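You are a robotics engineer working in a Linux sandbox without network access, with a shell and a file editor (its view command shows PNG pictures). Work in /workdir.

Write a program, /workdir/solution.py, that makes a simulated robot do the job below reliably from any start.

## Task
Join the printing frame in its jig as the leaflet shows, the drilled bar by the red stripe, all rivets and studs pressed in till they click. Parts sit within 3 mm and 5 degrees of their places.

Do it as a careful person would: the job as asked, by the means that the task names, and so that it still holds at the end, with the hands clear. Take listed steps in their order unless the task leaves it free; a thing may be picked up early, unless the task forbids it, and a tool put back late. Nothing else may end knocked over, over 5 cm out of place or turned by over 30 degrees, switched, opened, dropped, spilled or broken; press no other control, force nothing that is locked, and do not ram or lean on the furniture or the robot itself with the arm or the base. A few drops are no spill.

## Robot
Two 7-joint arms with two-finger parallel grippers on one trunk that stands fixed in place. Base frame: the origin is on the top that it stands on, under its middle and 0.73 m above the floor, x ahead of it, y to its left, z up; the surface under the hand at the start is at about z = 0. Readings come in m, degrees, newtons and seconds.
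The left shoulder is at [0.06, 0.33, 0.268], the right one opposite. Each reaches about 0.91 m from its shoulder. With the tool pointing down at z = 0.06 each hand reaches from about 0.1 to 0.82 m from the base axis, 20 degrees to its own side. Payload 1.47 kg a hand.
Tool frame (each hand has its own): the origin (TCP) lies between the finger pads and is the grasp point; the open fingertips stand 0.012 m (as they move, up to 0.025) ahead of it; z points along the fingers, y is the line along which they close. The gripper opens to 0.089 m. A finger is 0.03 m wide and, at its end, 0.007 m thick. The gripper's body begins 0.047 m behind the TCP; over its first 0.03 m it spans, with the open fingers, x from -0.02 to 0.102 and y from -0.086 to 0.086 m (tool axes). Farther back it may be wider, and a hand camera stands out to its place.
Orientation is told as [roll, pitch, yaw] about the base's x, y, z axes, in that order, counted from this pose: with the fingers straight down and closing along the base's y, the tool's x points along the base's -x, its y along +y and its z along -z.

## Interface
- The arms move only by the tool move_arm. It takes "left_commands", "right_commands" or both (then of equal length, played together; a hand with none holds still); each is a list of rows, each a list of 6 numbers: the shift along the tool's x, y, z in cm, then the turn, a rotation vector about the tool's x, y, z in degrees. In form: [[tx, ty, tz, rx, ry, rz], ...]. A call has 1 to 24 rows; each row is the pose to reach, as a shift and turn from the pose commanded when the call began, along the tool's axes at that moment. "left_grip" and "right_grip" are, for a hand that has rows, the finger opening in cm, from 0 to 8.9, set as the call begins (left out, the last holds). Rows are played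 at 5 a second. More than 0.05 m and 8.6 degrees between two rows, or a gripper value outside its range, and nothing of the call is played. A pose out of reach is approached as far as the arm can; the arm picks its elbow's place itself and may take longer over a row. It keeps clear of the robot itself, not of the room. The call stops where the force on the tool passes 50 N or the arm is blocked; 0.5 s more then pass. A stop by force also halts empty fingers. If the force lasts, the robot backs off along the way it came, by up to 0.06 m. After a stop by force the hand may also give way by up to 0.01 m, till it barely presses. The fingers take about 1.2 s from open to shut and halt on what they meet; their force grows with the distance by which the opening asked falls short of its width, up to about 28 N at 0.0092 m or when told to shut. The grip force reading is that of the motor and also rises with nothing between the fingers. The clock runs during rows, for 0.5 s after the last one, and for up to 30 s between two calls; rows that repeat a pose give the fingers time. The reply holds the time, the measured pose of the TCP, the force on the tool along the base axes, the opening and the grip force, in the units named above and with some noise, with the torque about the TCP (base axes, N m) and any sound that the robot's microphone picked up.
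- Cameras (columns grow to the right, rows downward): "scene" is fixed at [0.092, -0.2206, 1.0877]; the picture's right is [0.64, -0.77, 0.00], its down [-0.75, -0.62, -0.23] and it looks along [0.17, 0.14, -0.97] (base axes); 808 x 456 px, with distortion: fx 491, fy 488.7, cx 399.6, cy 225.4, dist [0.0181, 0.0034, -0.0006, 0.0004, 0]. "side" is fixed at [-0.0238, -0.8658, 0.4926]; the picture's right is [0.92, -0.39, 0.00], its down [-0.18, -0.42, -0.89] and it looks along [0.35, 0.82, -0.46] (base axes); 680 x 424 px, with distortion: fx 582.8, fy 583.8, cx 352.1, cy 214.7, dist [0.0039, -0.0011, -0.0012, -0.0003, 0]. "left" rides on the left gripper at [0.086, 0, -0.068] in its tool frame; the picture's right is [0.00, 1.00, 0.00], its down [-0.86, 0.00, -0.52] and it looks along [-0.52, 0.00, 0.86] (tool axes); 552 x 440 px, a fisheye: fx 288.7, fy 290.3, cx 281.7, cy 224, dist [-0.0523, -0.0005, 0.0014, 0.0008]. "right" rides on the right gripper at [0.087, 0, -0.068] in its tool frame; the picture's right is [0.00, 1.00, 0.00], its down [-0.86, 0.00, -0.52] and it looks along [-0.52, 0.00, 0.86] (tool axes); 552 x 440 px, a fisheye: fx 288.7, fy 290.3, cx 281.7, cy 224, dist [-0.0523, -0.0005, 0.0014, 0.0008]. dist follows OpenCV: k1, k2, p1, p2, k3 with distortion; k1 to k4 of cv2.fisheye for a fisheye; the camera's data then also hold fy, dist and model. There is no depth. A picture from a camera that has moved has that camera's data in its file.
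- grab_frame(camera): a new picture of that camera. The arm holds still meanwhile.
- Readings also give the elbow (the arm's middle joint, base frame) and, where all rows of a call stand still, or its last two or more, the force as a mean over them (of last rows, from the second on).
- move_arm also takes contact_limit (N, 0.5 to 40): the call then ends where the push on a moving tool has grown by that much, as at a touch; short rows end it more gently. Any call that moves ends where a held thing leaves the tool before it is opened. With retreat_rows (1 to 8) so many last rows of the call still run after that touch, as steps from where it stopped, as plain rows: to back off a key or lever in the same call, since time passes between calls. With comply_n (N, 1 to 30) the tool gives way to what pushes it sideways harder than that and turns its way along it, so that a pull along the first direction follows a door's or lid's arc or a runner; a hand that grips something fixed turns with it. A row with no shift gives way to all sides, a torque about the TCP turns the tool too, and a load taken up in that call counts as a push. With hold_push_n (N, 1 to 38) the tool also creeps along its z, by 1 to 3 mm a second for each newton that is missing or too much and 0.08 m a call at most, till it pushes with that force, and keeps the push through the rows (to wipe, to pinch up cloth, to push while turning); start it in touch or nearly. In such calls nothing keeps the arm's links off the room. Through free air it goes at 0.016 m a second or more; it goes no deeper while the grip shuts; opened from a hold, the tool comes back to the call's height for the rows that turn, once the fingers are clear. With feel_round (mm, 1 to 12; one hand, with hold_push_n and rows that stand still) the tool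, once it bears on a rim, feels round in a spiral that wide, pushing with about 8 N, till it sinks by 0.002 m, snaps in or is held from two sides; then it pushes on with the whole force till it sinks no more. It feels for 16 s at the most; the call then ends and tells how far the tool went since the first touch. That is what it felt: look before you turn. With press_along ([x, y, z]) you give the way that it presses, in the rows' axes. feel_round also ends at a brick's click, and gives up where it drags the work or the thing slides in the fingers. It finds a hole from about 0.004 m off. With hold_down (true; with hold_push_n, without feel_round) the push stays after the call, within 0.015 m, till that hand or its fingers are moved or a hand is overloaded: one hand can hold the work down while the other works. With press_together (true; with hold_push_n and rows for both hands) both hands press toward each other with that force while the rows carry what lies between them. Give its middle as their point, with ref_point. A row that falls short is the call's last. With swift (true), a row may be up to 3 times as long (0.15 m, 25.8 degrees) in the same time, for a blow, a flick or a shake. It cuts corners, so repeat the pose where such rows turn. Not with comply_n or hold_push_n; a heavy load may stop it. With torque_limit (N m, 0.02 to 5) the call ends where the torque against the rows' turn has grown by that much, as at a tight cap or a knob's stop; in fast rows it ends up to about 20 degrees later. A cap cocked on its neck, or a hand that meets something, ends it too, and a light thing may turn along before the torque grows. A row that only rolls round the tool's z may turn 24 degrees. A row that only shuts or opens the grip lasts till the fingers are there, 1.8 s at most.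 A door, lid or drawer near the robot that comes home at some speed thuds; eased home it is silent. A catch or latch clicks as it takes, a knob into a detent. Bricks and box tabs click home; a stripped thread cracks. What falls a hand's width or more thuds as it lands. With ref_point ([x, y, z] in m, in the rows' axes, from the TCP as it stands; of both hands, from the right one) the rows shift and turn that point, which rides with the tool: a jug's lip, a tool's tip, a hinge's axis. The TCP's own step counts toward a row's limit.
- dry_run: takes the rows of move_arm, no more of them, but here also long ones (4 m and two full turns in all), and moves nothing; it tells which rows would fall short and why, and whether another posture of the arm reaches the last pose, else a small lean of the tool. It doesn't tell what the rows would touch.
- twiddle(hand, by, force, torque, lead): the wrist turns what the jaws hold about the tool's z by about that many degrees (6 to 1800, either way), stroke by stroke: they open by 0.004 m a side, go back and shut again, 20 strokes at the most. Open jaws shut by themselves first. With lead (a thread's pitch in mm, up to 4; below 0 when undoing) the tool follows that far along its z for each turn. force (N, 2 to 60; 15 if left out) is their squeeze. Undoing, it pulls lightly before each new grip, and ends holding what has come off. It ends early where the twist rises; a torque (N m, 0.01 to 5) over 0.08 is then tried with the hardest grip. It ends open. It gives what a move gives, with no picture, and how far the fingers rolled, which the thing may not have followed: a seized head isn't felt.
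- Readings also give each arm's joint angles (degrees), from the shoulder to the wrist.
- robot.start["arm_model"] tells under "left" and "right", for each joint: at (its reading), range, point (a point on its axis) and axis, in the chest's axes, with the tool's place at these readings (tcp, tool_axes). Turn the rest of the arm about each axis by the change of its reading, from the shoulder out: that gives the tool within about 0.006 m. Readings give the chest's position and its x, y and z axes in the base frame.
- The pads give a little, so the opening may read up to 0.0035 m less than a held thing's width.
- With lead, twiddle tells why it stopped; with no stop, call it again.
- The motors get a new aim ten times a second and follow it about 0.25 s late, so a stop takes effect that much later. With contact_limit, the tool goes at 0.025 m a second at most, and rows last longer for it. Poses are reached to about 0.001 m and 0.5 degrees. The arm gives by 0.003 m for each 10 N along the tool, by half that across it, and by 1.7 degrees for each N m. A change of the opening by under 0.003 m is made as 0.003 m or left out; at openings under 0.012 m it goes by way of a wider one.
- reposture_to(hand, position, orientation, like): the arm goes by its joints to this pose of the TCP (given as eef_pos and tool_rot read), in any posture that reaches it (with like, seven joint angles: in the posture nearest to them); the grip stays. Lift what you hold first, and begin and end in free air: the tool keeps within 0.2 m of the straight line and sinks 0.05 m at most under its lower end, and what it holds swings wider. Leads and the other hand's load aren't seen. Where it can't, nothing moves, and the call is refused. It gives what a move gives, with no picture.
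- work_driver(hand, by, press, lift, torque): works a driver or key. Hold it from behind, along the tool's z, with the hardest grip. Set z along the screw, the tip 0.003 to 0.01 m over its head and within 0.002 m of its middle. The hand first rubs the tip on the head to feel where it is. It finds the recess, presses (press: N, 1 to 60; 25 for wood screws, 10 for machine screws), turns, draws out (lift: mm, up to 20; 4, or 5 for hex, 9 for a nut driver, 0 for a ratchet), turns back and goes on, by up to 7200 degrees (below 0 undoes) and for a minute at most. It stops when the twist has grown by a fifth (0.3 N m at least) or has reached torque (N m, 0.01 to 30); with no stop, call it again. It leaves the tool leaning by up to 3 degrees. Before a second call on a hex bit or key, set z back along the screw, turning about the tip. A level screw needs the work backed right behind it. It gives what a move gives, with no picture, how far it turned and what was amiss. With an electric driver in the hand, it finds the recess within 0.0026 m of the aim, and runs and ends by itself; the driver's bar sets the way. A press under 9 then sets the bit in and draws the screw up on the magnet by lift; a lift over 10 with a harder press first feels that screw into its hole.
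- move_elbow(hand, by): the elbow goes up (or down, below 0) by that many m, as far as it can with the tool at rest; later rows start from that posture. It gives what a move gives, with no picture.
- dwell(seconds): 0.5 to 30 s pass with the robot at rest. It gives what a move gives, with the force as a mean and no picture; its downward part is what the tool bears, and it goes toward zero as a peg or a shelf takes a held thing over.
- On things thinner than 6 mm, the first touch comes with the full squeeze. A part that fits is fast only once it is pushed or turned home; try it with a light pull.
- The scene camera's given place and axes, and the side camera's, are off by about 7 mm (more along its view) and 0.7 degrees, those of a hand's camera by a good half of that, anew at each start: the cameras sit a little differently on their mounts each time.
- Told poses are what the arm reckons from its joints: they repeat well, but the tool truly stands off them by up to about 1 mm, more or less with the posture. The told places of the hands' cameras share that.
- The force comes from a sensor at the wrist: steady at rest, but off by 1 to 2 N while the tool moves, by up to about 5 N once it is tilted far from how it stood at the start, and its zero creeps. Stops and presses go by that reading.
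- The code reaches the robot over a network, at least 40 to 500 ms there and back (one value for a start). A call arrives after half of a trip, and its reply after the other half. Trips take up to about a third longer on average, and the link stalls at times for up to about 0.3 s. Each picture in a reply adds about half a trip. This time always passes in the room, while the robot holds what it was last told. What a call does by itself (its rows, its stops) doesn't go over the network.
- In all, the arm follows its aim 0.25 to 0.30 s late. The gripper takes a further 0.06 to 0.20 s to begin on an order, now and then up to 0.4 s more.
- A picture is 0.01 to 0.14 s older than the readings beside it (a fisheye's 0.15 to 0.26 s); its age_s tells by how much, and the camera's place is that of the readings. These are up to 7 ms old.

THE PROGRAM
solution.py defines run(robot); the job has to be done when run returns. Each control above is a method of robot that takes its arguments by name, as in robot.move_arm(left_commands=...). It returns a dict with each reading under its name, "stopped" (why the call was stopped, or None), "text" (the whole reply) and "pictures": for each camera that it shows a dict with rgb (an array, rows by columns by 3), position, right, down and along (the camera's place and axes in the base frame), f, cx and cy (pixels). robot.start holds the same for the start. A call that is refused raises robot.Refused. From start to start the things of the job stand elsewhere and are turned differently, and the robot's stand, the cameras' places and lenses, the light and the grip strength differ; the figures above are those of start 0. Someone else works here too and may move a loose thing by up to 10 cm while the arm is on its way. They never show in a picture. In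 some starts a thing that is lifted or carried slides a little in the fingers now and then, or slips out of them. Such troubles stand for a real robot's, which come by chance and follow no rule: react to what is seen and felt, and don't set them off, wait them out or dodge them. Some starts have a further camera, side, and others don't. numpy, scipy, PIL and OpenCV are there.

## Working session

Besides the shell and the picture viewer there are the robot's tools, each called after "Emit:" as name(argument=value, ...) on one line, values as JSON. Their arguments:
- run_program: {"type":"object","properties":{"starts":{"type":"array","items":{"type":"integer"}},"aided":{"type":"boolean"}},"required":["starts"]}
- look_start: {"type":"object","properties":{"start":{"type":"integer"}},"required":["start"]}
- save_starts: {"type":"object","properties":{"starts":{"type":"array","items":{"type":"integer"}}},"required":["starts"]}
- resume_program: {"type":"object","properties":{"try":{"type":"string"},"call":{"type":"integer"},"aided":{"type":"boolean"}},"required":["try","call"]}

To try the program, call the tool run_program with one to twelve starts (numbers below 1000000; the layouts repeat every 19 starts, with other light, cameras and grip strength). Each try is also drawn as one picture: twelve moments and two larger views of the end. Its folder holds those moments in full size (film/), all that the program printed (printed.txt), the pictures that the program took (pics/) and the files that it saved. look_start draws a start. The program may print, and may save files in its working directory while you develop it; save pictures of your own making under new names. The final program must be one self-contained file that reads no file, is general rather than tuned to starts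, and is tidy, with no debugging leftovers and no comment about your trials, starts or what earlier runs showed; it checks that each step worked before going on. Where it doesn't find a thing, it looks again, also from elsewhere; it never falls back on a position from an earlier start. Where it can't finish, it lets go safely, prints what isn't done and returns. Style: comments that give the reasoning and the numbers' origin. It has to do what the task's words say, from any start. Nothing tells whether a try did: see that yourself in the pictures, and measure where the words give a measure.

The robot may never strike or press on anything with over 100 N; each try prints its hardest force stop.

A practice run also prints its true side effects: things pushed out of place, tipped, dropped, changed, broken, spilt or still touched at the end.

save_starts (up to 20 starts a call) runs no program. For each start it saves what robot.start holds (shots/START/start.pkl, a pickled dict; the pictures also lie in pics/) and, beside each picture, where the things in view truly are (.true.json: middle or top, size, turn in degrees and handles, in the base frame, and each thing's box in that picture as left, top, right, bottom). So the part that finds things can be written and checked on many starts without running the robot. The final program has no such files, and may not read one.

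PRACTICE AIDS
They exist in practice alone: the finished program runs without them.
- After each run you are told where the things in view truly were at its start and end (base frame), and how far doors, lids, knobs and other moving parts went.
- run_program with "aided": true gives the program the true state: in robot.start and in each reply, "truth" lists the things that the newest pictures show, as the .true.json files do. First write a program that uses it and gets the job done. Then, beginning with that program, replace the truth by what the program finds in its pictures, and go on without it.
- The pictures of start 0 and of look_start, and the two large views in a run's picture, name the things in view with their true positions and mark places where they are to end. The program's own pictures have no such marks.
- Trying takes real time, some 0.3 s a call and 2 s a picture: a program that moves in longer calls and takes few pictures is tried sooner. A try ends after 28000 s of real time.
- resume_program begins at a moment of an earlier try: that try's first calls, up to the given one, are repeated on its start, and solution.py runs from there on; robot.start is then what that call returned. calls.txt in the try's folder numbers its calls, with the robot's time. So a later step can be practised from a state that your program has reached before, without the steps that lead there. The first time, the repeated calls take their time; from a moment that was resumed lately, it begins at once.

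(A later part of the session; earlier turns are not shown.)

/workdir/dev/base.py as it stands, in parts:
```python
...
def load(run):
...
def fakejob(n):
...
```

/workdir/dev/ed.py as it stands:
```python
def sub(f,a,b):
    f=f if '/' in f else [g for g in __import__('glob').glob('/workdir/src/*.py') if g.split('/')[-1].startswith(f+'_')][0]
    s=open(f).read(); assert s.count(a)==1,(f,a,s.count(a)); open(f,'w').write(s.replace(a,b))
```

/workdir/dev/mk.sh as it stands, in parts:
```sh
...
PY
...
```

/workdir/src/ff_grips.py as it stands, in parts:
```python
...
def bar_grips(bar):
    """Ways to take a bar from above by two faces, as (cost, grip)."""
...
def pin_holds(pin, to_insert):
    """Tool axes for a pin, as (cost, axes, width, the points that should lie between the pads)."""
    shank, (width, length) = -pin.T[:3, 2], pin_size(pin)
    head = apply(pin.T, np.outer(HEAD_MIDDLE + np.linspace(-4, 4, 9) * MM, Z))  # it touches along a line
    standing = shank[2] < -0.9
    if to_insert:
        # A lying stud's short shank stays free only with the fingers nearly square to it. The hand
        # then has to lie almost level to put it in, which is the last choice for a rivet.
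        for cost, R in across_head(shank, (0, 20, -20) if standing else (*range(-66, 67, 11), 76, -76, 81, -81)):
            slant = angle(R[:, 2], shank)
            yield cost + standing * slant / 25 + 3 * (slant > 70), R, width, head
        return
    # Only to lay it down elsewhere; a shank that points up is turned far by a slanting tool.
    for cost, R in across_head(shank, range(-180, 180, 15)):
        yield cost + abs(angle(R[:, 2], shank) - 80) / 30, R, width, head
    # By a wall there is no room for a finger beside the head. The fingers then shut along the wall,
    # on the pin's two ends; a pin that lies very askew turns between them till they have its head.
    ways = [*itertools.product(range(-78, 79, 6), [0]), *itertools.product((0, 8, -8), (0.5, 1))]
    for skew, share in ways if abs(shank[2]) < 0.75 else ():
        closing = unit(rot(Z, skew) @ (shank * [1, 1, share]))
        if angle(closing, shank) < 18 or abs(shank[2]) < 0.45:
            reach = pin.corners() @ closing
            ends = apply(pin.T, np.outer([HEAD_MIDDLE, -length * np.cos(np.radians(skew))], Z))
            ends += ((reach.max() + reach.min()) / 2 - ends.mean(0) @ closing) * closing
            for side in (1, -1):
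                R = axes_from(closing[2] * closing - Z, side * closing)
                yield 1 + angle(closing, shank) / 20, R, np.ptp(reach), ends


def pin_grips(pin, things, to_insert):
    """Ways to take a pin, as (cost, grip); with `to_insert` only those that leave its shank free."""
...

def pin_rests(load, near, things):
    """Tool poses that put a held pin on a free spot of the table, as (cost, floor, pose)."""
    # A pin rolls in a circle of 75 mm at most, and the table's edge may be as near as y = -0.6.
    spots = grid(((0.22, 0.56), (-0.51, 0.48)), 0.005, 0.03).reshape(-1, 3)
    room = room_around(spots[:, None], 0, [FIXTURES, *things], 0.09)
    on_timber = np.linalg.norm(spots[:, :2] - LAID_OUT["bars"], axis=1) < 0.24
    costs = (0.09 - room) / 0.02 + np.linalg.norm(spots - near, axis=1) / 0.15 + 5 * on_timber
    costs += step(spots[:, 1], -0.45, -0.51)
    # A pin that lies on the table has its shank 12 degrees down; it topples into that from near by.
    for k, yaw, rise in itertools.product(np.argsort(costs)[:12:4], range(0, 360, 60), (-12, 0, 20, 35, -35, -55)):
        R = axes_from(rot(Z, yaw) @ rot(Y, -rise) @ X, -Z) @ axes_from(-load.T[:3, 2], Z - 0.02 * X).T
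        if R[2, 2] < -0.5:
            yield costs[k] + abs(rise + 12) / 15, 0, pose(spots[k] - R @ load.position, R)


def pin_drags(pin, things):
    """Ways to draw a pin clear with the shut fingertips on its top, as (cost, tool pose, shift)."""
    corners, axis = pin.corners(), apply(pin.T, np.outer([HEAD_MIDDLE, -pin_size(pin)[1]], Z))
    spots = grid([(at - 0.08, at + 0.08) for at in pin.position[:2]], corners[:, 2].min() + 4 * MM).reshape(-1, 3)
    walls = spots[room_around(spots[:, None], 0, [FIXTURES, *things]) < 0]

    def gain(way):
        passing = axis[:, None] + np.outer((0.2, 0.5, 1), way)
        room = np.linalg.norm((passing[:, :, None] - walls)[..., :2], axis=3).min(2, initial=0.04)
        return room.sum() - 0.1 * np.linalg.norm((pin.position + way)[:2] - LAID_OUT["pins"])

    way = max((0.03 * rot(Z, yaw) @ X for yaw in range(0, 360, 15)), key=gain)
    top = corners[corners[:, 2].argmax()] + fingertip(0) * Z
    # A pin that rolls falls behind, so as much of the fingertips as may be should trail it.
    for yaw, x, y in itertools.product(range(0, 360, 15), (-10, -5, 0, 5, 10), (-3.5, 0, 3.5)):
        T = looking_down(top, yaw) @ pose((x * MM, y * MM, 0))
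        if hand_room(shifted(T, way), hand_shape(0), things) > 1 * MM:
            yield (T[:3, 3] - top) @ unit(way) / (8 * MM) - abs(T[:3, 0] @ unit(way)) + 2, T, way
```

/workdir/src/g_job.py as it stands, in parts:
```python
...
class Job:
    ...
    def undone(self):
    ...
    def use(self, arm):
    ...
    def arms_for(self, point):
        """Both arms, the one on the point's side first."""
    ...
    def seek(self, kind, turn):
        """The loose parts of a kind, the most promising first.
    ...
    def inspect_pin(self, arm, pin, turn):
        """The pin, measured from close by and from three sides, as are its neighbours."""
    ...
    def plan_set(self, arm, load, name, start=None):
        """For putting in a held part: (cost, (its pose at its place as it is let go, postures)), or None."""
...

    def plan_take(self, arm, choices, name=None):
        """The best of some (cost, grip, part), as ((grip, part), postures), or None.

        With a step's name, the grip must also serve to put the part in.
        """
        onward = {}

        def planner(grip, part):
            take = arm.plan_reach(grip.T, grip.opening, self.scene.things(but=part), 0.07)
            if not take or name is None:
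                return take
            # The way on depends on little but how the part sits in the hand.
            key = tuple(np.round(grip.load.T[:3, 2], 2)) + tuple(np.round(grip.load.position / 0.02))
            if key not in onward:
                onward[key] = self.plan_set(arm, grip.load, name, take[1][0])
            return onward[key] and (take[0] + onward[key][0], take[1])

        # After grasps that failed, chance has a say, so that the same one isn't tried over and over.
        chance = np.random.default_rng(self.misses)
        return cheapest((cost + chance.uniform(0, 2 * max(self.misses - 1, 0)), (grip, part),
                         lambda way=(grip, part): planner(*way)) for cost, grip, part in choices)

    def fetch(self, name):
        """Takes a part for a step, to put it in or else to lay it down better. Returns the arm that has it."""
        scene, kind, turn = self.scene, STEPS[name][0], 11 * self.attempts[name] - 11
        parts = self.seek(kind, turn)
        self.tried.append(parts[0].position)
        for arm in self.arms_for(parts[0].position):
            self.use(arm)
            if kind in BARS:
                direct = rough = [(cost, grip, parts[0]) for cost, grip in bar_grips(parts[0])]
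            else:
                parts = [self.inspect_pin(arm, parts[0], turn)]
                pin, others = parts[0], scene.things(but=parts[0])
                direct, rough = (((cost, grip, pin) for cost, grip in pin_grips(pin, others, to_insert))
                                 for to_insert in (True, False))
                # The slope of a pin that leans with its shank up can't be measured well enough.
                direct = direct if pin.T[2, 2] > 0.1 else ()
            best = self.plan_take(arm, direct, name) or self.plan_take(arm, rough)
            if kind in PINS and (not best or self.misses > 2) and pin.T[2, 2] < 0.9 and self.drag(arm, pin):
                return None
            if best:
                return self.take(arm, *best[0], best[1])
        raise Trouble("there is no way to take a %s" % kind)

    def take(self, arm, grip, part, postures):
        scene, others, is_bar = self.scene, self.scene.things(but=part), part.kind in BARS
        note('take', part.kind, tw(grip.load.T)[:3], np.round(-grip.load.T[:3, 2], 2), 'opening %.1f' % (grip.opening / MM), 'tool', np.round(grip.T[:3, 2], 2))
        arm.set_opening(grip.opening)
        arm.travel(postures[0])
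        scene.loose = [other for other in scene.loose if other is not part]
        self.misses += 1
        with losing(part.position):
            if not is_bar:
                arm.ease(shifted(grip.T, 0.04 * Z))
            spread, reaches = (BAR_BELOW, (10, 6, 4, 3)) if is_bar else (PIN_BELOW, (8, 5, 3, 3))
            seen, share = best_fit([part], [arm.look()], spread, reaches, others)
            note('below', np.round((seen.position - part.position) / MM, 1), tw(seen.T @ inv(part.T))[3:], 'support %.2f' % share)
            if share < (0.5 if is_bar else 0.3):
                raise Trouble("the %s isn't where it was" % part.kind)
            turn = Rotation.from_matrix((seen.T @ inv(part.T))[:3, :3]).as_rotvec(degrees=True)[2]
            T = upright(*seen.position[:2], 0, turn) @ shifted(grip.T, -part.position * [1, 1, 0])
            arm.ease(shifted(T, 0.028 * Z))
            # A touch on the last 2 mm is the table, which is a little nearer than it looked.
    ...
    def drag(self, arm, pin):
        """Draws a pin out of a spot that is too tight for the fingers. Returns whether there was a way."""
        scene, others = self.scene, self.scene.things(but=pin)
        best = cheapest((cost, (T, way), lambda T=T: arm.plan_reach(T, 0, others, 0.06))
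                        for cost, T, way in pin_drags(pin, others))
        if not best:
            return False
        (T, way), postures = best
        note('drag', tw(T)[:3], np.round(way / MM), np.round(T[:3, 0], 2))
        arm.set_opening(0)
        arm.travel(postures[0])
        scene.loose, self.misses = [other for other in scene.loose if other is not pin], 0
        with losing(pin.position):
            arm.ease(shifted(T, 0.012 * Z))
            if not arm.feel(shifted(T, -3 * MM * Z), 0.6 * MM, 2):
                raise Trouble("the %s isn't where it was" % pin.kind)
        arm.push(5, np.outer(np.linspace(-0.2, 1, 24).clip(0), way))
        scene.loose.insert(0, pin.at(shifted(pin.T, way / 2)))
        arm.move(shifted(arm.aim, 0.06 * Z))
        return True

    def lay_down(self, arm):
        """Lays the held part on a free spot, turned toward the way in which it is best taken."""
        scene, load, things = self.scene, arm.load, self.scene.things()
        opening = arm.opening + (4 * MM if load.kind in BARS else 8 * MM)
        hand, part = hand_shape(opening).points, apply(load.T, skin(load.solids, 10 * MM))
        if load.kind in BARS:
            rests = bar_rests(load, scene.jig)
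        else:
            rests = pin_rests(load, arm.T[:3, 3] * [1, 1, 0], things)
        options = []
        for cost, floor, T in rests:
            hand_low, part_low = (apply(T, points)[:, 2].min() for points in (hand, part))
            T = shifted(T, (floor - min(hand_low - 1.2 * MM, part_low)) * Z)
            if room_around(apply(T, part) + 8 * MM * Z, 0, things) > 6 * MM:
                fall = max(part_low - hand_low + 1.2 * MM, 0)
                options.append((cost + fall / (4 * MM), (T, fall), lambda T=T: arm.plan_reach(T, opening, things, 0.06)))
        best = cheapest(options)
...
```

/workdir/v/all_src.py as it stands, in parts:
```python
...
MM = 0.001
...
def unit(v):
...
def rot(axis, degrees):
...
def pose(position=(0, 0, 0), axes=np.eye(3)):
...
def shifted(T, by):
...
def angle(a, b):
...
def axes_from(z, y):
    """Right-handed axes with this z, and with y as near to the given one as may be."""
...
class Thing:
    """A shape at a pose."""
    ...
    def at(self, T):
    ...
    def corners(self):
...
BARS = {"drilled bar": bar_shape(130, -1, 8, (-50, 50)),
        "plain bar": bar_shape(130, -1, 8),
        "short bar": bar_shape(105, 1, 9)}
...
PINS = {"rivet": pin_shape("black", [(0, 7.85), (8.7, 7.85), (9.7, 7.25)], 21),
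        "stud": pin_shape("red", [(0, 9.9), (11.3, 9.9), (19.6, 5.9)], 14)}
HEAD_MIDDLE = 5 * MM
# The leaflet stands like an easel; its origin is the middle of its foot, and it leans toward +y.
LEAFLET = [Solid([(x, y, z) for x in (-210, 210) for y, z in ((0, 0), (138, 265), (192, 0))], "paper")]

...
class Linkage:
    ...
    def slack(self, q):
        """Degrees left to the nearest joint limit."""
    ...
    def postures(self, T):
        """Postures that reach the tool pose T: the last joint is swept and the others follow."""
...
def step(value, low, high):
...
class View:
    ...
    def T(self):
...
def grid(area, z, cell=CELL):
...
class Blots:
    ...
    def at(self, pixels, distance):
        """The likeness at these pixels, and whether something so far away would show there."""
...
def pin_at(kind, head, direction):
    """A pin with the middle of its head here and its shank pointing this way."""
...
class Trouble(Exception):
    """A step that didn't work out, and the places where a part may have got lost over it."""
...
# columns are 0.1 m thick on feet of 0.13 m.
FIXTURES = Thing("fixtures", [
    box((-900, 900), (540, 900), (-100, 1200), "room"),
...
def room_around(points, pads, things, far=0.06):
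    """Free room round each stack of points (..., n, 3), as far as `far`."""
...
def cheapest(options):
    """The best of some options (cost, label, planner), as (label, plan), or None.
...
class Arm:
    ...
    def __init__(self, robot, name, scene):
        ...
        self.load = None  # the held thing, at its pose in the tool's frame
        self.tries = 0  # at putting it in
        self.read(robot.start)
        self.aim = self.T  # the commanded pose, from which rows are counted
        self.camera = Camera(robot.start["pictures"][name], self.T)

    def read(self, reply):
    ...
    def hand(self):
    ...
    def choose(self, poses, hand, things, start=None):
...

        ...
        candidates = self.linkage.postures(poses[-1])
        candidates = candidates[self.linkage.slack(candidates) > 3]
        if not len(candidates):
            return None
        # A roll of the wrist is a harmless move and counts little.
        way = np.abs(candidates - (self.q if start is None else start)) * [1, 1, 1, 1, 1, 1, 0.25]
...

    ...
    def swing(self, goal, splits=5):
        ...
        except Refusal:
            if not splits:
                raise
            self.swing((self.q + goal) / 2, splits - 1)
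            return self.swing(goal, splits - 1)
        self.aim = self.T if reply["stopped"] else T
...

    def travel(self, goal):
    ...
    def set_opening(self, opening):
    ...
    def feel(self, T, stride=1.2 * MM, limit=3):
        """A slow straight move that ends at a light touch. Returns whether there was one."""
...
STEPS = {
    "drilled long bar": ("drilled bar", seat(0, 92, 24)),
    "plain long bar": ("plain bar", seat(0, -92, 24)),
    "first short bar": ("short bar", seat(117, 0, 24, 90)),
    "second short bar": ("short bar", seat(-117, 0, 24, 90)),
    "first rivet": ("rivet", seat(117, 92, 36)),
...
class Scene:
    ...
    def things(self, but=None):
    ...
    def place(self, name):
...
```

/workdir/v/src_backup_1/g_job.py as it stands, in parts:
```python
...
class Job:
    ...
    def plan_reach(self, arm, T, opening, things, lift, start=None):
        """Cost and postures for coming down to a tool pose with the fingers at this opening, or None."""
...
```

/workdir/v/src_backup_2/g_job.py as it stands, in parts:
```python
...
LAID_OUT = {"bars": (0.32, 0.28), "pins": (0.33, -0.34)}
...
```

View /workdir/v/a.png

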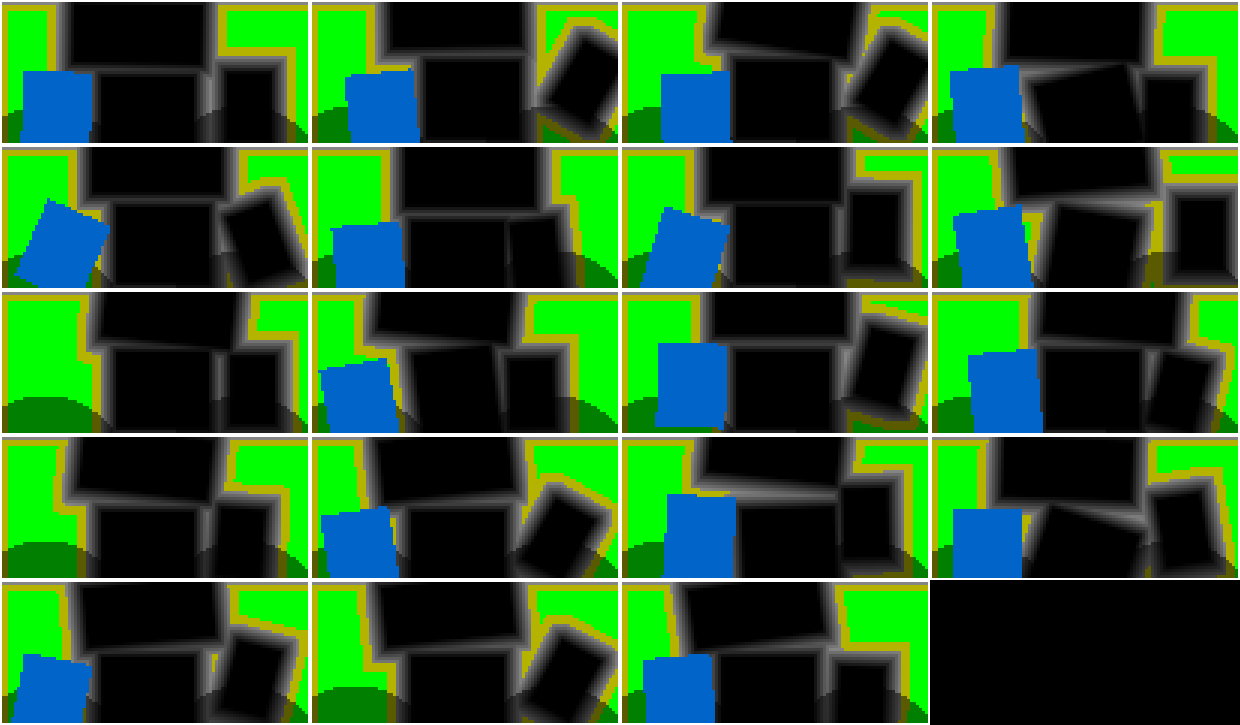

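```bash
cd /workdir; grep "^  #" runs/015_start45/trace.txt | grep -v "   pin" | sed -n '/ 376 TROUBLE/,$p' | grep " pin \| take \|below\|width\|survey" | head -40 | cut -c1-200; grep "^  #" runs/015_start40/trace.txt | grep -v "   pin" | sed -n '/ 323 TROUBLE/,$p' | head -60 | cut -c1-200
```

```text
  # 397 survey [ 0.47 -0.27  0.02] [('stud', [471.3, -166.3, 10.3, 5.3, -119.2, 127.1])]
  # 406 pin [471.3, -166.3, 10.3] -> [471.2, -166.3, 10.5] [0.04 1.   0.  ] [0.7  0.77]
  # 406 take stud [5.0, 0.0, 20.6] [ 1.  0. -0.] opening 30.8 tool [ 0.  0. -1.]
  # 411 below [ 0.   0.1 -0.1] [0.0, 0.0, 0.1] support 0.63
  # 414 width 20.1 of 19.8
  # 433 pin [339.7, -270.1, 9.8] -> [337.9, -271.0, 10.2] [ 1.    0.01 -0.  ] [0.72 0.77]
  # 433 take stud [5.0, 0.0, 20.6] [ 1.  0. -0.] opening 30.8 tool [-0. -0. -1.]
  # 438 below [ 0.1  0.  -0. ] [-0.0, -0.0, 0.0] support 0.69
  # 441 width 19.6 of 19.8
  # 458 pin [310.2, -270.1, 9.8] -> [308.8, -270.0, 10.4] [ 1.   -0.01 -0.01] [0.73 0.72]
  # 458 take stud [7.8, -0.0, 18.5] [ 0.97  0.   -0.26] opening 30.8 tool [-0.26  0.   -0.96]
  # 463 below [ 0.2  0.  -0. ] [0.0, -0.0, -0.0] support 0.67
  # 466 width 19.6 of 19.8
  # 483 pin [309.9, -269.7, 10.6] -> [308.7, -270.3, 10.2] [ 1.   -0.   -0.01] [0.69 0.68]
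  # 483 take stud [9.3, 0.0, 18.5] [ 0.97 -0.   -0.26] opening 30.8 tool [-0.27  0.   -0.96]
  # 488 below [-0.1 -0.2 -0. ] [-0.0, -0.0, -0.0] support 0.64
  # 491 width 20.1 of 19.8
  # 508 pin [310.6, -270.0, 10.2] -> [309.3, -268.9, 10.2] [ 1.    0.01 -0.  ] [0.7  0.76]
  # 508 take stud [7.8, 0.0, 18.5] [ 0.97 -0.   -0.26] opening 30.8 tool [-0.26 -0.   -0.97]
  # 513 below [-0.1  0.3 -0.1] [-0.0, -0.0, -0.2] support 0.65
  # 516 width 20.1 of 19.8
  # 533 pin [310.7, -270.0, 11.3] -> [309.0, -270.2, 10.1] [ 1.   -0.02  0.02] [0.78 0.73]
  # 533 take stud [7.8, 0.0, 18.5] [ 0.97 -0.   -0.26] opening 30.8 tool [-0.24  0.   -0.97]
  # 538 below [-0.1 -0.  -0. ] [-0.0, 0.0, 0.0] support 0.69
  # 541 width 19.6 of 19.8
  # 561 survey [ 0.33 -0.34  0.02] [('stud', [308.4, -270.9, 10.4, -50.9, -78.9, 50.7])]
  # 573 survey [ 0.24 -0.45  0.02] [('stud', [308.1, -271.0, 10.1, -51.6, -74.6, 59.0])]
  # 585 survey [ 0.44 -0.45  0.02] [('stud', [308.4, -270.4, 10.4, -61.7, -76.6, 57.4])]
  # 597 survey [ 0.24 -0.15  0.02] [('stud', [308.5, -270.9, 9.9, -59.4, -73.4, 61.2])]
  # 609 survey [ 0.44 -0.15  0.02] [('stud', [308.4, -271.2, 9.9, -65.8, -71.3, 67.3])]
  # 622 survey [0.24 0.13 0.02] [('stud', [308.4, -271.2, 9.9, -65.8, -71.3, 67.3])]
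  # 634 survey [0.44 0.13 0.02] [('stud', [308.4, -271.2, 9.9, -65.8, -71.3, 67.3])]
  # 646 survey [0.24 0.4  0.02] [('stud', [308.4, -271.2, 9.9, -65.8, -71.3, 67.3])]
  # 659 survey [0.44 0.4  0.02] [('stud', [308.4, -271.2, 9.9, -65.8, -71.3, 67.3])]
  # 670 pin [308.4, -271.2, 9.9] -> [308.3, -270.7, 10.0] [1.   0.   0.01] [0.75 0.72]
  # 670 take stud [9.3, 0.0, 18.5] [ 0.97  0.   -0.26] opening 30.8 tool [-0.25 -0.   -0.97]
  # 675 below [-0.2 -0.1 -0. ] [0.0, -0.0, -0.0] support 0.70
  # 678 width 20.1 of 19.8
  # 695 pin [309.9, -270.1, 10.1] -> [309.1, -265.7, 9.8] [ 1.   -0.01 -0.01] [0.72 0.71]
  # 695 take stud [5.0, -0.0, 18.3] [1. 0. 0.] opening 30.8 tool [-0.01  0.   -1.  ]
  # 323 TROUBLE the rivet has slipped out of the fingers
  # 323 ===== third rivet 2 t=597
  # 333 built drilled long bar [-0.2, 0.6, 0.0, -0.0, -0.0, 179.8] support 0.83
  # 333 built plain long bar [0.0, 1.3, -0.0, -0.0, 0.0, 180.0] support 0.92
  # 333 built first short bar [0.7, 0.2, 0.0, -0.0, 0.0, -180.0] support 0.83
  # 333 built second short bar [0.6, 0.7, -0.0, 0.0, 0.0, -0.1] support 0.76
  # 333 built first rivet [-0.1, 0.5, -0.7, -0.3, 0.1, 0.0] support 0.56
  # 333 built second rivet [-0.6, 0.8, 0.5, -0.4, -0.3, -0.0] support 0.39
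  # 345 survey [ 0.36 -0.24  0.02] [('stud', [489.1, -436.2, 33.0, -0.0, 0.0, 0.0]), ('rivet', [336.6, -225.6, 7.8, -45.8, 78.3, -97.6]), ('rivet', [335.0, -220.9, 16.4, -41.6, 41.3, -118.7]), ('stud'
  # 354 pin [336.6, -225.6, 7.8] -> [336.8, -225.9, 7.7] [-0.85  0.48 -0.21] [0.69 0.64]
  # 354 take rivet [-6.2, -4.0, 19.4] [-0.4   0.89  0.21] opening 42.8 tool [-0.  0. -1.]
  # 359 below [ 0.2 -0.4  0. ] [0.0, 0.0, 0.0] support 0.57
  # 362 width 31.5 of 31.8
  # 364 lay down [250.0, -300.0, 18.0] [ 0.82  0.   -0.57] fall 3.9 tool [-0.39  0.02 -0.92]
  # 369 at 0.32840948437594386
  # 372 ===== third rivet 3 t=702
  # 381 pin [249.7, -300.7, 18.3] -> [229.0, -298.5, 9.7] [ 0.   -0.01  1.  ] [0.82 0.78]
  # 381 take rivet [0.0, -0.0, 17.1] [-0. -0. -1.] opening 26.7 tool [-0.    0.01 -1.  ]
  # 387 TROUBLE a move of the right arm is refused: it found no way there; nothing moved
  # 387 ===== third rivet 4 t=726
  # 396 built drilled long bar [-0.8, 0.3, 0.0, -0.0, -0.0, 179.9] support 0.70
  # 396 built plain long bar [0.0, 1.0, -0.0, -0.0, 0.0, 180.0] support 0.79
  # 396 built first short bar [0.0, 0.3, 0.0, -0.0, 0.0, -180.0] support 0.76
  # 396 built second short bar [0.1, 0.7, -0.0, 0.0, 0.0, -0.1] support 0.74
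  # 396 built first rivet [-0.1, 0.4, -1.1, -0.2, 0.0, 0.0] support 0.58
  # 396 built second rivet [-0.8, 0.4, -0.5, -0.2, -0.4, -0.0] support 0.42
  # 405 pin [229.0, -298.5, 9.7] -> [229.0, -298.2, 9.7] [ 0. -0.  1.] [0.86 0.83]
  # 405 take rivet [-0.0, 0.0, 17.1] [-0.  0. -1.] opening 26.7 tool [-0.  0. -1.]
  # 411 TROUBLE a move of the right arm is refused: it found no way there; nothing moved
  # 411 ===== third rivet 5 t=767
  # 420 built drilled long bar [-0.6, 0.6, 0.0, 0.0, -0.0, 179.8] support 0.86
  # 420 built plain long bar [0.0, 1.2, -0.0, -0.0, 0.0, 180.0] support 0.91
  # 420 built first short bar [0.6, 0.3, 0.0, -0.0, 0.0, -179.9] support 0.85
  # 420 built second short bar [0.5, 0.7, -0.0, 0.0, 0.0, -0.0] support 0.77
  # 420 built first rivet [-0.3, 0.5, -0.5, -0.3, -0.1, 0.0] support 0.55
  # 420 built second rivet [-0.7, 0.7, -0.1, -0.3, -0.4, -0.0] support 0.43
  # 429 board [0.7, 0.4, -0.8, -0.0, -0.2, -0.1] support 0.84
  # 429 pin [351.3, -469.3, 15.4] -> [351.0, -469.1, 16.3] [ 0.81 -0.55 -0.21] [0.72 0.69]
  # 429 take rivet [-0.8, 4.9, 18.5] [ 0.1  -0.97  0.21] opening 43.1 tool [ 0. -0. -1.]
  # 434 below [ 0.2 -0.1  0.1] [-0.0, -0.0, 0.0] support 0.73
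  # 437 width 32.1 of 32.1
  # 439 lay down [220.0, -390.0, 18.9] [ 0.82 -0.   -0.57] fall 4.8 tool [-0.39 -0.02 -0.92]
  # 442 at -0.0428127294054767
  # 445 ===== third rivet 6 t=831
  # 454 pin [219.8, -390.0, 18.8] -> [222.6, -391.6, 12.3] [ 0.88 -0.07 -0.48] [0.42 0.67]
  # 454 drag [219.5, -401.9, 47.7] [ 8. 29.  0.] [-0.26 -0.97  0.  ]
  # 459 TROUBLE the rivet isn't where it was
  # 459 ===== third rivet 7 t=864
  # 469 built drilled long bar [-0.6, 0.4, 0.0, -0.0, -0.0, 180.0] support 0.88
  # 469 built plain long bar [-0.0, 0.9, -0.0, -0.0, 0.0, 180.0] support 0.77
  # 469 built first short bar [0.5, 0.4, 0.0, 0.0, 0.0, -179.9] support 0.81
  # 469 built second short bar [0.5, 0.8, -0.0, 0.0, 0.0, -0.0] support 0.75
  # 469 built first rivet [-0.4, 0.4, 0.4, -0.2, -0.2, 0.0] support 0.43
  # 469 built second rivet [-0.8, 0.5, -0.5, -0.2, -0.4, -0.0] support 0.50
  # 481 survey [ 0.22 -0.39  0.02] [('rivet', [221.3, -393.7, 7.9, 62.0, -56.4, -72.4]), ('rivet', [229.3, -297.5, 9.9, 83.5, -158.9, -2.3]), ('stud', [489.1, -436.2, 33.0, -0.0, 0.0, 0.0]), ('stud', 
  # 490 pin [221.3, -393.7, 7.9] -> [221.5, -393.9, 7.7] [ 0.97  0.07 -0.21] [0.83 0.79]
  # 490 take rivet [-13.8, -0.0, 19.3] [-0.97  0.   -0.26] opening 26.7 tool [-0.46 -0.03 -0.89]
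  # 495 below [ 0.3 -0.2  0. ] [-0.0, -0.0, -0.0] support 0.80
  # 498 width 15.9 of 15.7
  # 500 lay down [220.0, -390.0, 7.7] [ 0.98  0.   -0.21] fall 0.0 tool [-0.45  0.   -0.89]
```

```bash
cd /workdir; sed -n '/^  # 381 take/,/^  # 387 TROUBLE/p' runs/015_start40/trace.txt | cut -c1-260; grep -B1 -A2 "refused" runs/015_start{38,39,41,43,44,45,46,47}/trace.txt | cut -c1-230 | head -50
```

```text
  # 381 take rivet [0.0, -0.0, 17.1] [-0. -0. -1.] opening 26.7 tool [-0.    0.01 -1.  ]
  [382 move r t=717/671 p=[239.6, -267.1, 158.3] r=[0.1, -12.0, -68.0] F=[-0.3, -0.4, 0.0] w=26.4/0 q=[21, -61, 12, 172, -2, 70, -84] {'right_grip': 2.67} ] err=[0.0, 0.0, 0.2, 0.0, -0.1, 0.0]
  [refused reposture_to: it found no way there; nothing moved]
  [383 repo r t=720/673 p=[445.2, -301.3, 259.5] r=[63.5, -5.3, -112.9] F=[0.8, -0.6, -0.6] w=26.4/0 q=[-24, -51, 34, 167, -69, 9, 7] dq=0  ]
  [refused reposture_to: it found no way there; nothing moved]
  [384 repo r t=722/674 p=[396.7, -281.8, 152.7] r=[40.9, 11.2, -115.6] F=[0.5, -0.4, -1.0] w=26.4/0 q=[-47, -46, 45, 165, -102, -22, 52] dq=1  ]
  [refused reposture_to: it found no way there; nothing moved]
  [385 repo r t=724/675 p=[323.6, -288.3, 106.7] r=[19.6, 12.1, -130.7] F=[0.2, -0.1, -0.4] w=26.4/0 q=[-58, -43, 51, 164, -119, -37, 76] dq=1  ]
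  [refused reposture_to: it found no way there; nothing moved]
  [386 repo r t=725/676 p=[277.5, -293.1, 95.7] r=[9.0, 7.7, -140.0] F=[-0.2, 0.2, -0.9] w=26.4/0 q=[-64, -42, 54, 163, -127, -44, 87] dq=0  ]
  [refused reposture_to: it found no way there; nothing moved]
  [387 repo r t=726/677 p=[253.0, -296.3, 94.6] r=[4.0, 4.5, -145.0] F=[-0.5, 0.3, -0.2] w=26.4/0 q=[-67, -42, 55, 163, -132, -49, 92] dq=0  ]
  [refused reposture_to: it found no way there; nothing moved]
  # 387 TROUBLE a move of the right arm is refused: it found no way there; nothing moved
runs/015_start38/trace.txt-  [277 move r t=507/467 p=[305.0, -212.0, 100.3] r=[-0.2, -11.9, 118.0] F=[-0.2, 0.0, 0.2] w=15.6/28 q=[12, -26, 6, 164, 21, 45, 65]  ] err=[0.0, -0.3, 0.7, -0.0, -0.2, 0.1]
runs/015_start38/trace.txt:  [refused reposture_to: it found no way there; nothing moved]
runs/015_start38/trace.txt-  [278 repo r t=510/471 p=[286.5, -62.6, 103.8] r=[-36.2, -5.9, -133.5] F=[-0.1, -0.1, 0.3] w=15.6/28 q=[22, 1, 9, 142, 39, 60, -40] dq=1  ]
runs/015_start38/trace.txt-  [279 repo r t=513/473 p=[233.1, 96.9, 111.8] r=[-0.1, 65.8, -28.5] F=[0.1, 0.1, 0.3] w=15.6/28 q=[30, 28, 13, 118, 56, 77, -144] dq=1  ]
--
runs/015_start39/trace.txt-  [261 move r t=506/484 p=[298.2, -233.8, 99.8] r=[-0.1, -12.4, -122.6] F=[-0.3, 0.1, 0.3] w=15.6/27 q=[23, -22, 4, 160, -6, 52, -27]  ] err=[-0.4, 0.3, 0.2, 0.0, 0.1, 0.0]
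runs/015_start39/trace.txt:  [refused reposture_to: it found no way there; nothing moved]
runs/015_start39/trace.txt-  [262 repo r t=509/488 p=[390.6, -134.4, 119.7] r=[40.7, 2.6, -164.3] F=[-0.4, -0.4, 0.0] w=15.6/28 q=[37, 9, 12, 129, -38, 71, 58] dq=3  ]
runs/015_start39/trace.txt-  [263 repo r t=512/490 p=[434.8, 67.4, 111.1] r=[0.0, 66.2, 143.5] F=[-0.3, -0.3, 0.0] w=15.6/28 q=[58, 40, 14, 99, -69, 88, 141] dq=2  ]
--
runs/015_start41/trace.txt-  [220 move r t=390/379 p=[243.0, -282.8, 130.3] r=[0.2, -0.1, -30.1] F=[-0.1, 0.3, -0.3] w=15.6/28 q=[-67, -45, 56, 157, -138, -60, -15]  ] err=[-0.2, 0.2, 0.2, 0.1, -0.2, -0.1]
runs/015_start41/trace.txt:  [refused reposture_to: it found no way there; nothing moved]
runs/015_start41/trace.txt:  [refused reposture_to: it found no way there; nothing moved]
runs/015_start41/trace.txt-  [221 repo r t=392/381 p=[390.2, -129.8, 188.5] r=[32.3, -21.8, -32.9] F=[-0.7, 0.1, 0.0] w=15.6/28 q=[-37, -33, 47, 152, -105, -33, -21] dq=2  ]
runs/015_start41/trace.txt:  [refused reposture_to: it found no way there; nothing moved]
runs/015_start41/trace.txt-  [222 repo r t=393/383 p=[423.1, -66.5, 231.4] r=[45.0, -21.9, -42.7] F=[-0.9, 0.3, 0.0] w=15.6/28 q=[-28, -31, 47, 150, -86, -24, -24] dq=4  ]
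runs/015_start41/trace.txt-  [223 repo r t=395/384 p=[435.1, -23.9, 257.7] r=[50.7, -16.6, -51.5] F=[-1.0, -0.2, -0.1] w=15.6/27 q=[-10, -24, 39, 148, -71, -8, -28] dq=3  ]
--
runs/015_start41/trace.txt-  [261 move r t=463/442 p=[299.0, -440.0, 100.2] r=[-0.1, -12.0, 36.8] F=[-0.3, 0.7, 0.2] w=15.6/28 q=[-48, -35, 20, 170, 34, 43, 87]  ] err=[0.2, -0.1, 0.6, -0.1, -0.0, 0.1]
runs/015_start41/trace.txt:  [refused reposture_to: it found no way there; nothing moved]
runs/015_start41/trace.txt-  [262 repo r t=467/445 p=[414.8, -207.2, 113.5] r=[-37.7, -6.5, 169.7] F=[-0.6, 1.0, -0.6] w=15.6/27 q=[-18, -6, 20, 149, 56, 51, -28] dq=1  ]
runs/015_start41/trace.txt-  [263 repo r t=470/448 p=[382.6, 71.4, 111.6] r=[-0.1, 66.0, -68.8] F=[-0.3, 1.3, -2.0] w=15.6/28 q=[9, 24, 22, 126, 78, 58, -144] dq=0  ]
--
runs/015_start43/trace.txt-  [220 move r t=380/382 p=[264.8, -426.1, 100.3] r=[-0.1, -12.0, 85.6] F=[0.1, -0.2, -0.1] w=16.1/28 q=[-34, -34, 0, 170, 14, 52, 51]  ] err=[-0.6, 0.3, 0.6, -0.0, -0.1, 0.1]
runs/015_start43/trace.txt:  [refused reposture_to: it found no way there; nothing moved]
runs/015_start43/trace.txt-  [221 repo r t=383/385 p=[358.5, -199.3, 112.7] r=[-34.9, -4.2, -148.8] F=[0.3, -0.7, 0.1] w=16.1/28 q=[-4, -2, 9, 142, 33, 64, -46] dq=0  ]
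runs/015_start43/trace.txt-  [222 repo r t=386/388 p=[232.6, 98.7, 111.8] r=[-0.6, 66.0, -25.6] F=[0.1, -1.2, 0.8] w=16.1/28 q=[26, 30, 18, 115, 52, 77, -142] dq=2  ]
--
runs/015_start43/trace.txt-  [290 repo r t=500/487 p=[300.1, -451.4, 150.3] r=[-0.2, -12.1, 1.6] F=[0.0, 0.1, -0.4] w=16.1/28 q=[-16, -48, -17, 171, -9, 46, 155] dq=1  ]
runs/015_start43/trace.txt:  [refused reposture_to: it found no way there; nothing moved]
runs/015_start43/trace.txt-  [291 repo r t=503/491 p=[416.9, -250.9, 157.8] r=[-23.1, -13.2, 149.4] F=[0.3, -0.5, -0.2] w=16.1/28 q=[-1, -15, 0, 147, 34, 52, 10] dq=1  ]
runs/015_start43/trace.txt-  [292 repo r t=507/495 p=[406.1, 88.6, 161.5] r=[-0.1, 66.2, -71.9] F=[0.7, -1.3, 0.0] w=16.1/28 q=[10, 19, 22, 123, 79, 58, -136] dq=2  ]
--
runs/015_start45/trace.txt-  [296 repo r t=527/497 p=[385.4, -251.8, 150.3] r=[0.0, -11.5, 67.9] F=[-0.4, -0.4, -0.6] w=15.6/28 q=[-6, -25, 14, 156, 23, 45, 104] dq=0  ]
runs/015_start45/trace.txt:  [refused reposture_to: it found no way there; nothing moved]
runs/015_start45/trace.txt-  [297 repo r t=530/501 p=[388.3, -210.4, 136.5] r=[-31.0, -16.1, -171.9] F=[-0.7, -1.1, -0.8] w=15.6/28 q=[-11, -2, 14, 138, 32, 68, -20] dq=4  ]
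runs/015_start45/trace.txt-  [298 repo r t=534/504 p=[417.7, -182.2, 161.9] r=[-0.2, 66.0, -57.5] F=[0.0, -1.3, -1.3] w=15.6/28 q=[-24, 21, 21, 119, 42, 90, -145] dq=1  ]
--
runs/015_start47/trace.txt-  [366 repo r t=654/608 p=[482.6, -383.7, 212.8] r=[-41.9, -35.1, 40.0] F=[1.2, -0.4, 0.1] w=15.7/28 q=[-26, -22, 14, 149, -138, 0, -80] dq=2  ]
runs/015_start47/trace.txt:  [refused reposture_to: it found no way there; nothing moved]
runs/015_start47/trace.txt-  [367 repo r t=657/611 p=[652.3, -251.7, 391.5] r=[-60.2, -55.6, 37.6] F=[1.6, -1.2, -0.4] w=15.7/28 q=[2, -4, 16, 119, -92, 42, -100] dq=1  ]
runs/015_start47/trace.txt-  [368 repo r t=659/613 p=[543.6, -57.3, 346.5] r=[-33.9, -28.3, 7.1] F=[1.2, -0.4, 0.3] w=15.7/28 q=[32, 14, 16, 90, -47, 85, -122] dq=1  ]
```

```bash
cd /workdir; python - <<'EOF'
exec(open('dev/ed.py').read())
sub('bb','''HEAD_MIDDLE = 5 * MM
''','''HEAD_MIDDLE = 5 * MM
DROOP = {"rivet": 12, "stud": 0}  # degrees by which a lying pin's shank points down
''')
sub('ff','''    standing = shank[2] < -0.9
    if to_insert:
''','''    standing = shank[2] < -0.9
    if to_insert and angle(shank, Z) < 84 + DROOP[pin.kind]:
        return  # the slope of a pin that leans with its shank up can't be measured well enough
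    if to_insert:
''')
s=open('src/ff_grips.py').read()
a=s.index('def pin_rests'); b=s.index('def pin_drags')
s=s[:a]+'''def pin_rests(load, near, things, tried):
    """Tool poses that put a held pin on a free spot of the table, as (cost, floor, pose)."""
    # A pin rolls in a circle of 75 mm at most, and the table's edge may be as near as y = -0.6.
    spots = grid(((0.22, 0.67), (-0.51, 0.48)), 0.005, 0.03).reshape(-1, 3)
    room = room_around(spots[:, None], 0, [FIXTURES, *things], 0.09)
    costs = (0.09 - room) / 0.02 + step(spots[:, 1], -0.45, -0.51) + np.linalg.norm(spots - near, axis=1) / 0.15
    costs += 5 * (np.linalg.norm(spots[:, :2] - LAID_OUT["bars"], axis=1) < 0.24)  # the timber board
    # Within 0.27 m of its shoulder, an arm can't turn its hand every way.
    costs += 6 * step(np.linalg.norm(np.abs(spots[:, :2]) - SHOULDER, axis=1), 0.31, 0.24)
    costs += sum(np.linalg.norm(spots - place, axis=1) < 0.04 for place in tried)
    # A pin topples into the way in which it lies from any slope near to that.
    for k, yaw, rise in itertools.product(np.argsort(costs)[:20:4], range(0, 360, 60), (0, 12, 30, 45, -22, -44)):
        shank = rot(Z, yaw) @ rot(Y, DROOP[load.kind] - rise) @ X
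        R = axes_from(shank, -Z) @ axes_from(-load.T[:3, 2], Z - 0.02 * X).T
        if R[2, 2] < -0.5:
            yield costs[k] + abs(rise) / 10, 0, pose(spots[k] - R @ load.position, R)


def toppled(pin):
    """The pin as it comes to lie on the table."""
    shank = unit(-pin.T[:3, 2] * [1, 1, 0])
    pin = pin_at(pin.kind, pin.position, rot(np.cross(Z, shank), DROOP[pin.kind]) @ shank)
    return pin.at(shifted(pin.T, -pin.corners()[:, 2].min() * Z))


'''+s[b:]
open('src/ff_grips.py','w').write(s)
sub('e','''FIXTURES = Thing("fixtures", [''','''SHOULDER = (0.06, 0.33)
FIXTURES = Thing("fixtures", [''')
sub('g','''                pin, others = parts[0], scene.things(but=parts[0])
                direct, rough = (((cost, grip, pin) for cost, grip in pin_grips(pin, others, to_insert))
                                 for to_insert in (True, False))
                # The slope of a pin that leans with its shank up can't be measured well enough.
                direct = direct if pin.T[2, 2] > 0.1 else ()
            best = self.plan_take(arm, direct, name) or self.plan_take(arm, rough)
            if kind in PINS and (not best or self.misses > 2) and pin.T[2, 2] < 0.9 and self.drag(arm, pin):
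                return None
            if best:
                return self.take(arm, *best[0], best[1])
''','''XX''')
s=open('src/g_job.py').read()
a=s.index('    def plan_take'); b=s.index('        scene, others, is_bar = self.scene')
s=s[:a]+'''    def plan_take(self, arm, part, name=None):
        """The best way to take a part, as (grip, postures), or None.

        With a step's name, the grip must also serve to put the part in.
        """
        others, onward = self.scene.things(but=part), {}

        def planner(grip):
            take = arm.plan_reach(grip.T, grip.opening, others, 0.07)
            if not take or name is None:
                return take
            # The way on depends on little but how the part sits in the hand.
            key = tuple(np.round(grip.load.T[:3, 2], 2)) + tuple(np.round(grip.load.position / 0.02))
            if key not in onward:
                onward[key] = self.plan_set(arm, grip.load, name, take[1][0])
            return onward[key] and (take[0] + onward[key][0], take[1])

        grips = bar_grips(part) if part.kind in BARS else pin_grips(part, others, to_insert=name is not None)
        # After grasps that failed, chance has a say, so that the same one isn't tried over and over.
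        chance = np.random.default_rng(self.misses)
        return cheapest((cost + chance.uniform(0, 2 * max(self.misses - 1, 0)), grip, functools.partial(planner, grip))
                        for cost, grip in grips)

    def fetch(self, name):
        """Takes a part for a step, to put it in or else to lay it down better. Returns the arm that has it."""
        kind, turn = STEPS[name][0], 11 * self.attempts[name] - 11
        part = self.seek(kind, turn)[0]
        self.tried.append(part.position)
        for arm in self.arms_for(part.position):
            self.use(arm)
            if kind in PINS:
                part = self.inspect_pin(arm, part, turn)
            best = self.plan_take(arm, part, name) or self.plan_take(arm, part)
            if kind in PINS and (not best or self.misses > 2) and abs(part.T[2, 2]) < 0.9 and self.drag(arm, part):
                return None
            if best:
                return self.take(arm, part, *best)
        raise Trouble("there is no way to take a %s" % kind)

    def take(self, arm, part, grip, postures):
'''+s[b:]
open('src/g_job.py','w').write(s)
sub('g','''        arm.set_opening(grip.opening)
        arm.travel(postures[0])
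        scene.loose = [other for other in scene.loose if other is not part]
        self.misses += 1
''','''        self.misses += 1
        arm.set_opening(grip.opening)
        arm.travel(postures[0])
        scene.loose = [other for other in scene.loose if other is not part]
''')
sub('g','if not arm.feel(shifted(T, -3 * MM * Z), 0.6 * MM, 2):','if not arm.feel(shifted(T, -7 * MM * Z), 0.8 * MM, 2):')
sub('g','''            rests = pin_rests(load, arm.T[:3, 3] * [1, 1, 0], things)
        options = []
''','''            rests = pin_rests(load, arm.T[:3, 3] * [1, 1, 0], things, self.tried)
        name = next((name for name in self.undone() if STEPS[name][0] == load.kind), None)

        def planner(T):
            plan = arm.plan_reach(T, opening, things, 0.06)
            if plan and load.kind in PINS and not self.plan_take(arm, toppled(load.at(T @ load.T)), name):
                return plan[0] + 3, plan[1]  # from there it would have to be laid down once more
            return plan

        options = []
''')
sub('g','(T, fall), lambda T=T: arm.plan_reach(T, opening, things, 0.06)))','(T, fall), functools.partial(planner, T)))')
# refused postures
sub('e','''        self.tries = 0  # at putting it in
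''','''        self.tries = 0  # at putting it in
        self.refused = []  # postures that the robot wouldn't go to
''')
sub('e','''        candidates = candidates[self.linkage.slack(candidates) > 3]
''','''        candidates = candidates[self.linkage.slack(candidates) > 3]
        for q in self.refused:
            candidates = candidates[np.abs(candidates - q)[:, :6].max(1) > 20]
''')
sub('e','''            if not splits:
                raise
''','''            if not splits:
                self.refused.append(goal)
                raise
''')
EOF
sed -n '/def fetch/,/def take/p' src/g_job.py
cat > dev/t_rest.py <<'EOF'
exec(open('dev/base.py').read())
class Stop(Exception): pass
def note(*a):
    print('   ',*a)
    if a[0]=='lay down': raise Stop
for n in range(19):
    job=fakejob(n); sc=job.scene; arm=job.right
    for name in list(STEPS)[:4]:
        sc.built[name]=Thing(STEPS[name][0],BARS[STEPS[name][0]],sc.place(name)); job.done.add(name)
    for kind in PINS:
        p=toppled(pin_at(kind,np.array([0.4,-0.4,0]),X))
        G=[g for c,g in sorted(pin_grips(p,[],False),key=lambda e:e[0]) if (abs(g.load.T[1,2])>0.8)==(n%2==0)]
        arm.load=G[0].load; arm.opening=G[0].width; t=time.time()
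        print(n,kind,end='')
        try: job.lay_down(arm)
        except Stop: print('        %.1fs'%(time.time()-t),end='')
        arm.load=None
    print()
EOF
python dev/t_rest.py | tr -s ' ' | paste - - - | cut -c1-220
```

```text
    def fetch(self, name):
        """Takes a part for a step, to put it in or else to lay it down better. Returns the arm that has it."""
        kind, turn = STEPS[name][0], 11 * self.attempts[name] - 11
        part = self.seek(kind, turn)[0]
        self.tried.append(part.position)
        for arm in self.arms_for(part.position):
            self.use(arm)
            if kind in PINS:
                part = self.inspect_pin(arm, part, turn)
            best = self.plan_take(arm, part, name) or self.plan_take(arm, part)
            if kind in PINS and (not best or self.misses > 2) and abs(part.T[2, 2]) < 0.9 and self.drag(arm, part):
                return None
            if best:
                return self.take(arm, part, *best)
        raise Trouble("there is no way to take a %s" % kind)

    def take(self, arm, part, grip, postures):
0 rivet lay down [ 370. -510. 7.66] [ 0.98 -0. -0.21] fall 0.0 tool [ 0. 0.02 -1. ]	 7.3s0 stud lay down [ 550. -450. 9.89] [ 0.5 -0.87 -0. ] fall 0.0 tool [ 0.02 0.01 -1. ]	 5.8s
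1 rivet lay down [ 550. -330. 7.64] [ 0.98 -0. -0.21] fall 0.0 tool [ 0.05 0. -1. ]	 2.5s1 stud lay down [ 550. -330. 9.9] [ 1. -0. -0.] fall 0.0 tool [ 0.26 0. -0.97]	 1.9s
2 rivet lay down [ 640. -450. 7.66] [-0.49 0.85 -0.21] fall 0.0 tool [-0.02 -0.01 -1. ]	 1.5s2 stud lay down [ 640. -450. 9.89] [ 1. -0. -0.] fall 0.0 tool [ 0. 0.02 -1. ]	 1.1s
3 rivet lay down [ 340. -480. 7.64] [-0.49 -0.85 -0.21] fall 0.0 tool [-0.03 -0.05 -1. ]	 2.8s3 stud lay down [ 340. -480. 9.9] [-0.5 -0.87 -0. ] fall 0.0 tool [-0.13 -0.22 -0.97]	 2.0s
4 rivet lay down [ 580. -360. 7.66] [-0.98 0. -0.21] fall 0.0 tool [-0. -0.02 -1. ]	 3.3s4 stud lay down [ 580. -360. 9.89] [ 0.5 -0.87 -0. ] fall 0.0 tool [ 0.02 0.01 -1. ]	 3.3s
5 rivet lay down [ 370. -450. 7.64] [-0.49 0.85 -0.21] fall 0.0 tool [-0.03 0.05 -1. ]	 3.3s5 stud lay down [ 370. -450. 9.9] [-0.5 -0.87 -0. ] fall 0.0 tool [-0.13 -0.22 -0.97]	 2.0s
6 rivet lay down [ 610. -450. 7.66] [-0.98 0. -0.21] fall 0.0 tool [-0. -0.02 -1. ]	 3.8s6 stud lay down [ 610. -450. 9.89] [ 0.5 -0.87 -0. ] fall 0.0 tool [ 0.02 0.01 -1. ]	 2.8s
7 rivet lay down [ 370. -270. 7.64] [-0.49 0.85 -0.21] fall 0.0 tool [-0.03 0.05 -1. ]	 5.7s7 stud lay down [ 370. -270. 9.9] [-0.5 0.87 -0. ] fall 0.0 tool [-0.13 0.22 -0.97]	 3.0s
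8 rivet lay down [ 580. -450. 7.66] [-0.98 0. -0.21] fall 0.0 tool [-0. -0.02 -1. ]	 5.9s8 stud lay down [ 580. -450. 9.89] [ 0.5 -0.87 -0. ] fall 0.0 tool [ 0.02 0.01 -1. ]	 5.2s
9 rivet lay down [ 370. -450. 7.64] [-0.49 0.85 -0.21] fall 0.0 tool [-0.03 0.05 -1. ]	 3.5s9 stud lay down [ 370. -450. 9.9] [-0.5 -0.87 -0. ] fall 0.0 tool [-0.13 -0.22 -0.97]	 2.6s
10 rivet lay down [ 640. -450. 7.66] [-0.49 0.85 -0.21] fall 0.0 tool [-0.02 -0.01 -1. ]	 1.5s10 stud lay down [ 640. -450. 9.89] [ 1. -0. -0.] fall 0.0 tool [ 0. 0.02 -1. ]	 1.0s
11 rivet lay down [ 550. -450. 7.64] [ 0.98 -0. -0.21] fall 0.0 tool [ 0.05 0. -1. ]	 4.3s11 stud lay down [ 550. -450. 9.9] [ 1. -0. -0.] fall 0.0 tool [ 0.26 0. -0.97]	 3.3s
12 rivet lay down [ 340. -480. 7.66] [ 0.98 -0. -0.21] fall 0.0 tool [ 0. 0.02 -1. ]	 3.0s12 stud lay down [ 340. -480. 9.89] [-0.5 0.87 -0. ] fall 0.0 tool [-0.02 -0.01 -1. ]	 2.0s
13 rivet lay down [ 520. -450. 7.64] [ 0.98 -0. -0.21] fall 0.0 tool [ 0.05 0. -1. ]	 2.4s13 stud lay down [ 520. -450. 9.9] [ 0.5 -0.87 0. ] fall 0.0 tool [ 0.13 -0.22 -0.97]	 2.0s
14 rivet lay down [ 340. -510. 7.66] [ 0.49 -0.85 -0.21] fall 0.0 tool [ 0.02 0.01 -1. ]	 2.8s14 stud lay down [ 340. -510. 9.89] [ 0.5 -0.87 -0. ] fall 0.0 tool [ 0.02 0.01 -1. ]	 2.2s
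15 rivet lay down [ 580. -360. 7.64] [ 0.98 -0. -0.21] fall 0.0 tool [ 0.05 0. -1. ]	 7.0s15 stud lay down [ 580. -360. 9.9] [ 1. -0. -0.] fall 0.0 tool [ 0.26 0. -0.97]	 5.3s
16 rivet lay down [ 550. -450. 7.66] [-0.98 0. -0.21] fall 0.0 tool [-0. -0.02 -1. ]	 4.2s16 stud lay down [ 550. -450. 9.89] [ 0.5 -0.87 -0. ] fall 0.0 tool [ 0.02 0.01 -1. ]	 4.0s
17 rivet lay down [ 550. -450. 7.64] [ 0.98 -0. -0.21] fall 0.0 tool [ 0.05 0. -1. ]	 2.5s17 stud lay down [ 550. -450. 9.9] [ 0.5 -0.87 0. ] fall 0.0 tool [ 0.13 -0.22 -0.97]	 2.0s
18 rivet lay down [ 340. -480. 7.66] [ 0.98 -0. -0.21] fall 0.0 tool [ 0. 0.02 -1. ]	 5.9s18 stud lay down [ 340. -480. 9.89] [-0.5 0.87 -0. ] fall 0.0 tool [-0.02 -0.01 -1. ]	 4.1s
```

```bash
cd /workdir; python - <<'EOF'
exec(open('dev/ed.py').read())
sub('g','abs(part.T[2, 2]) < 0.9 and self.drag','part.T[2, 2] < 0.9 and self.drag')
EOF
sh dev/mk.sh
```

```text
(no output)
```

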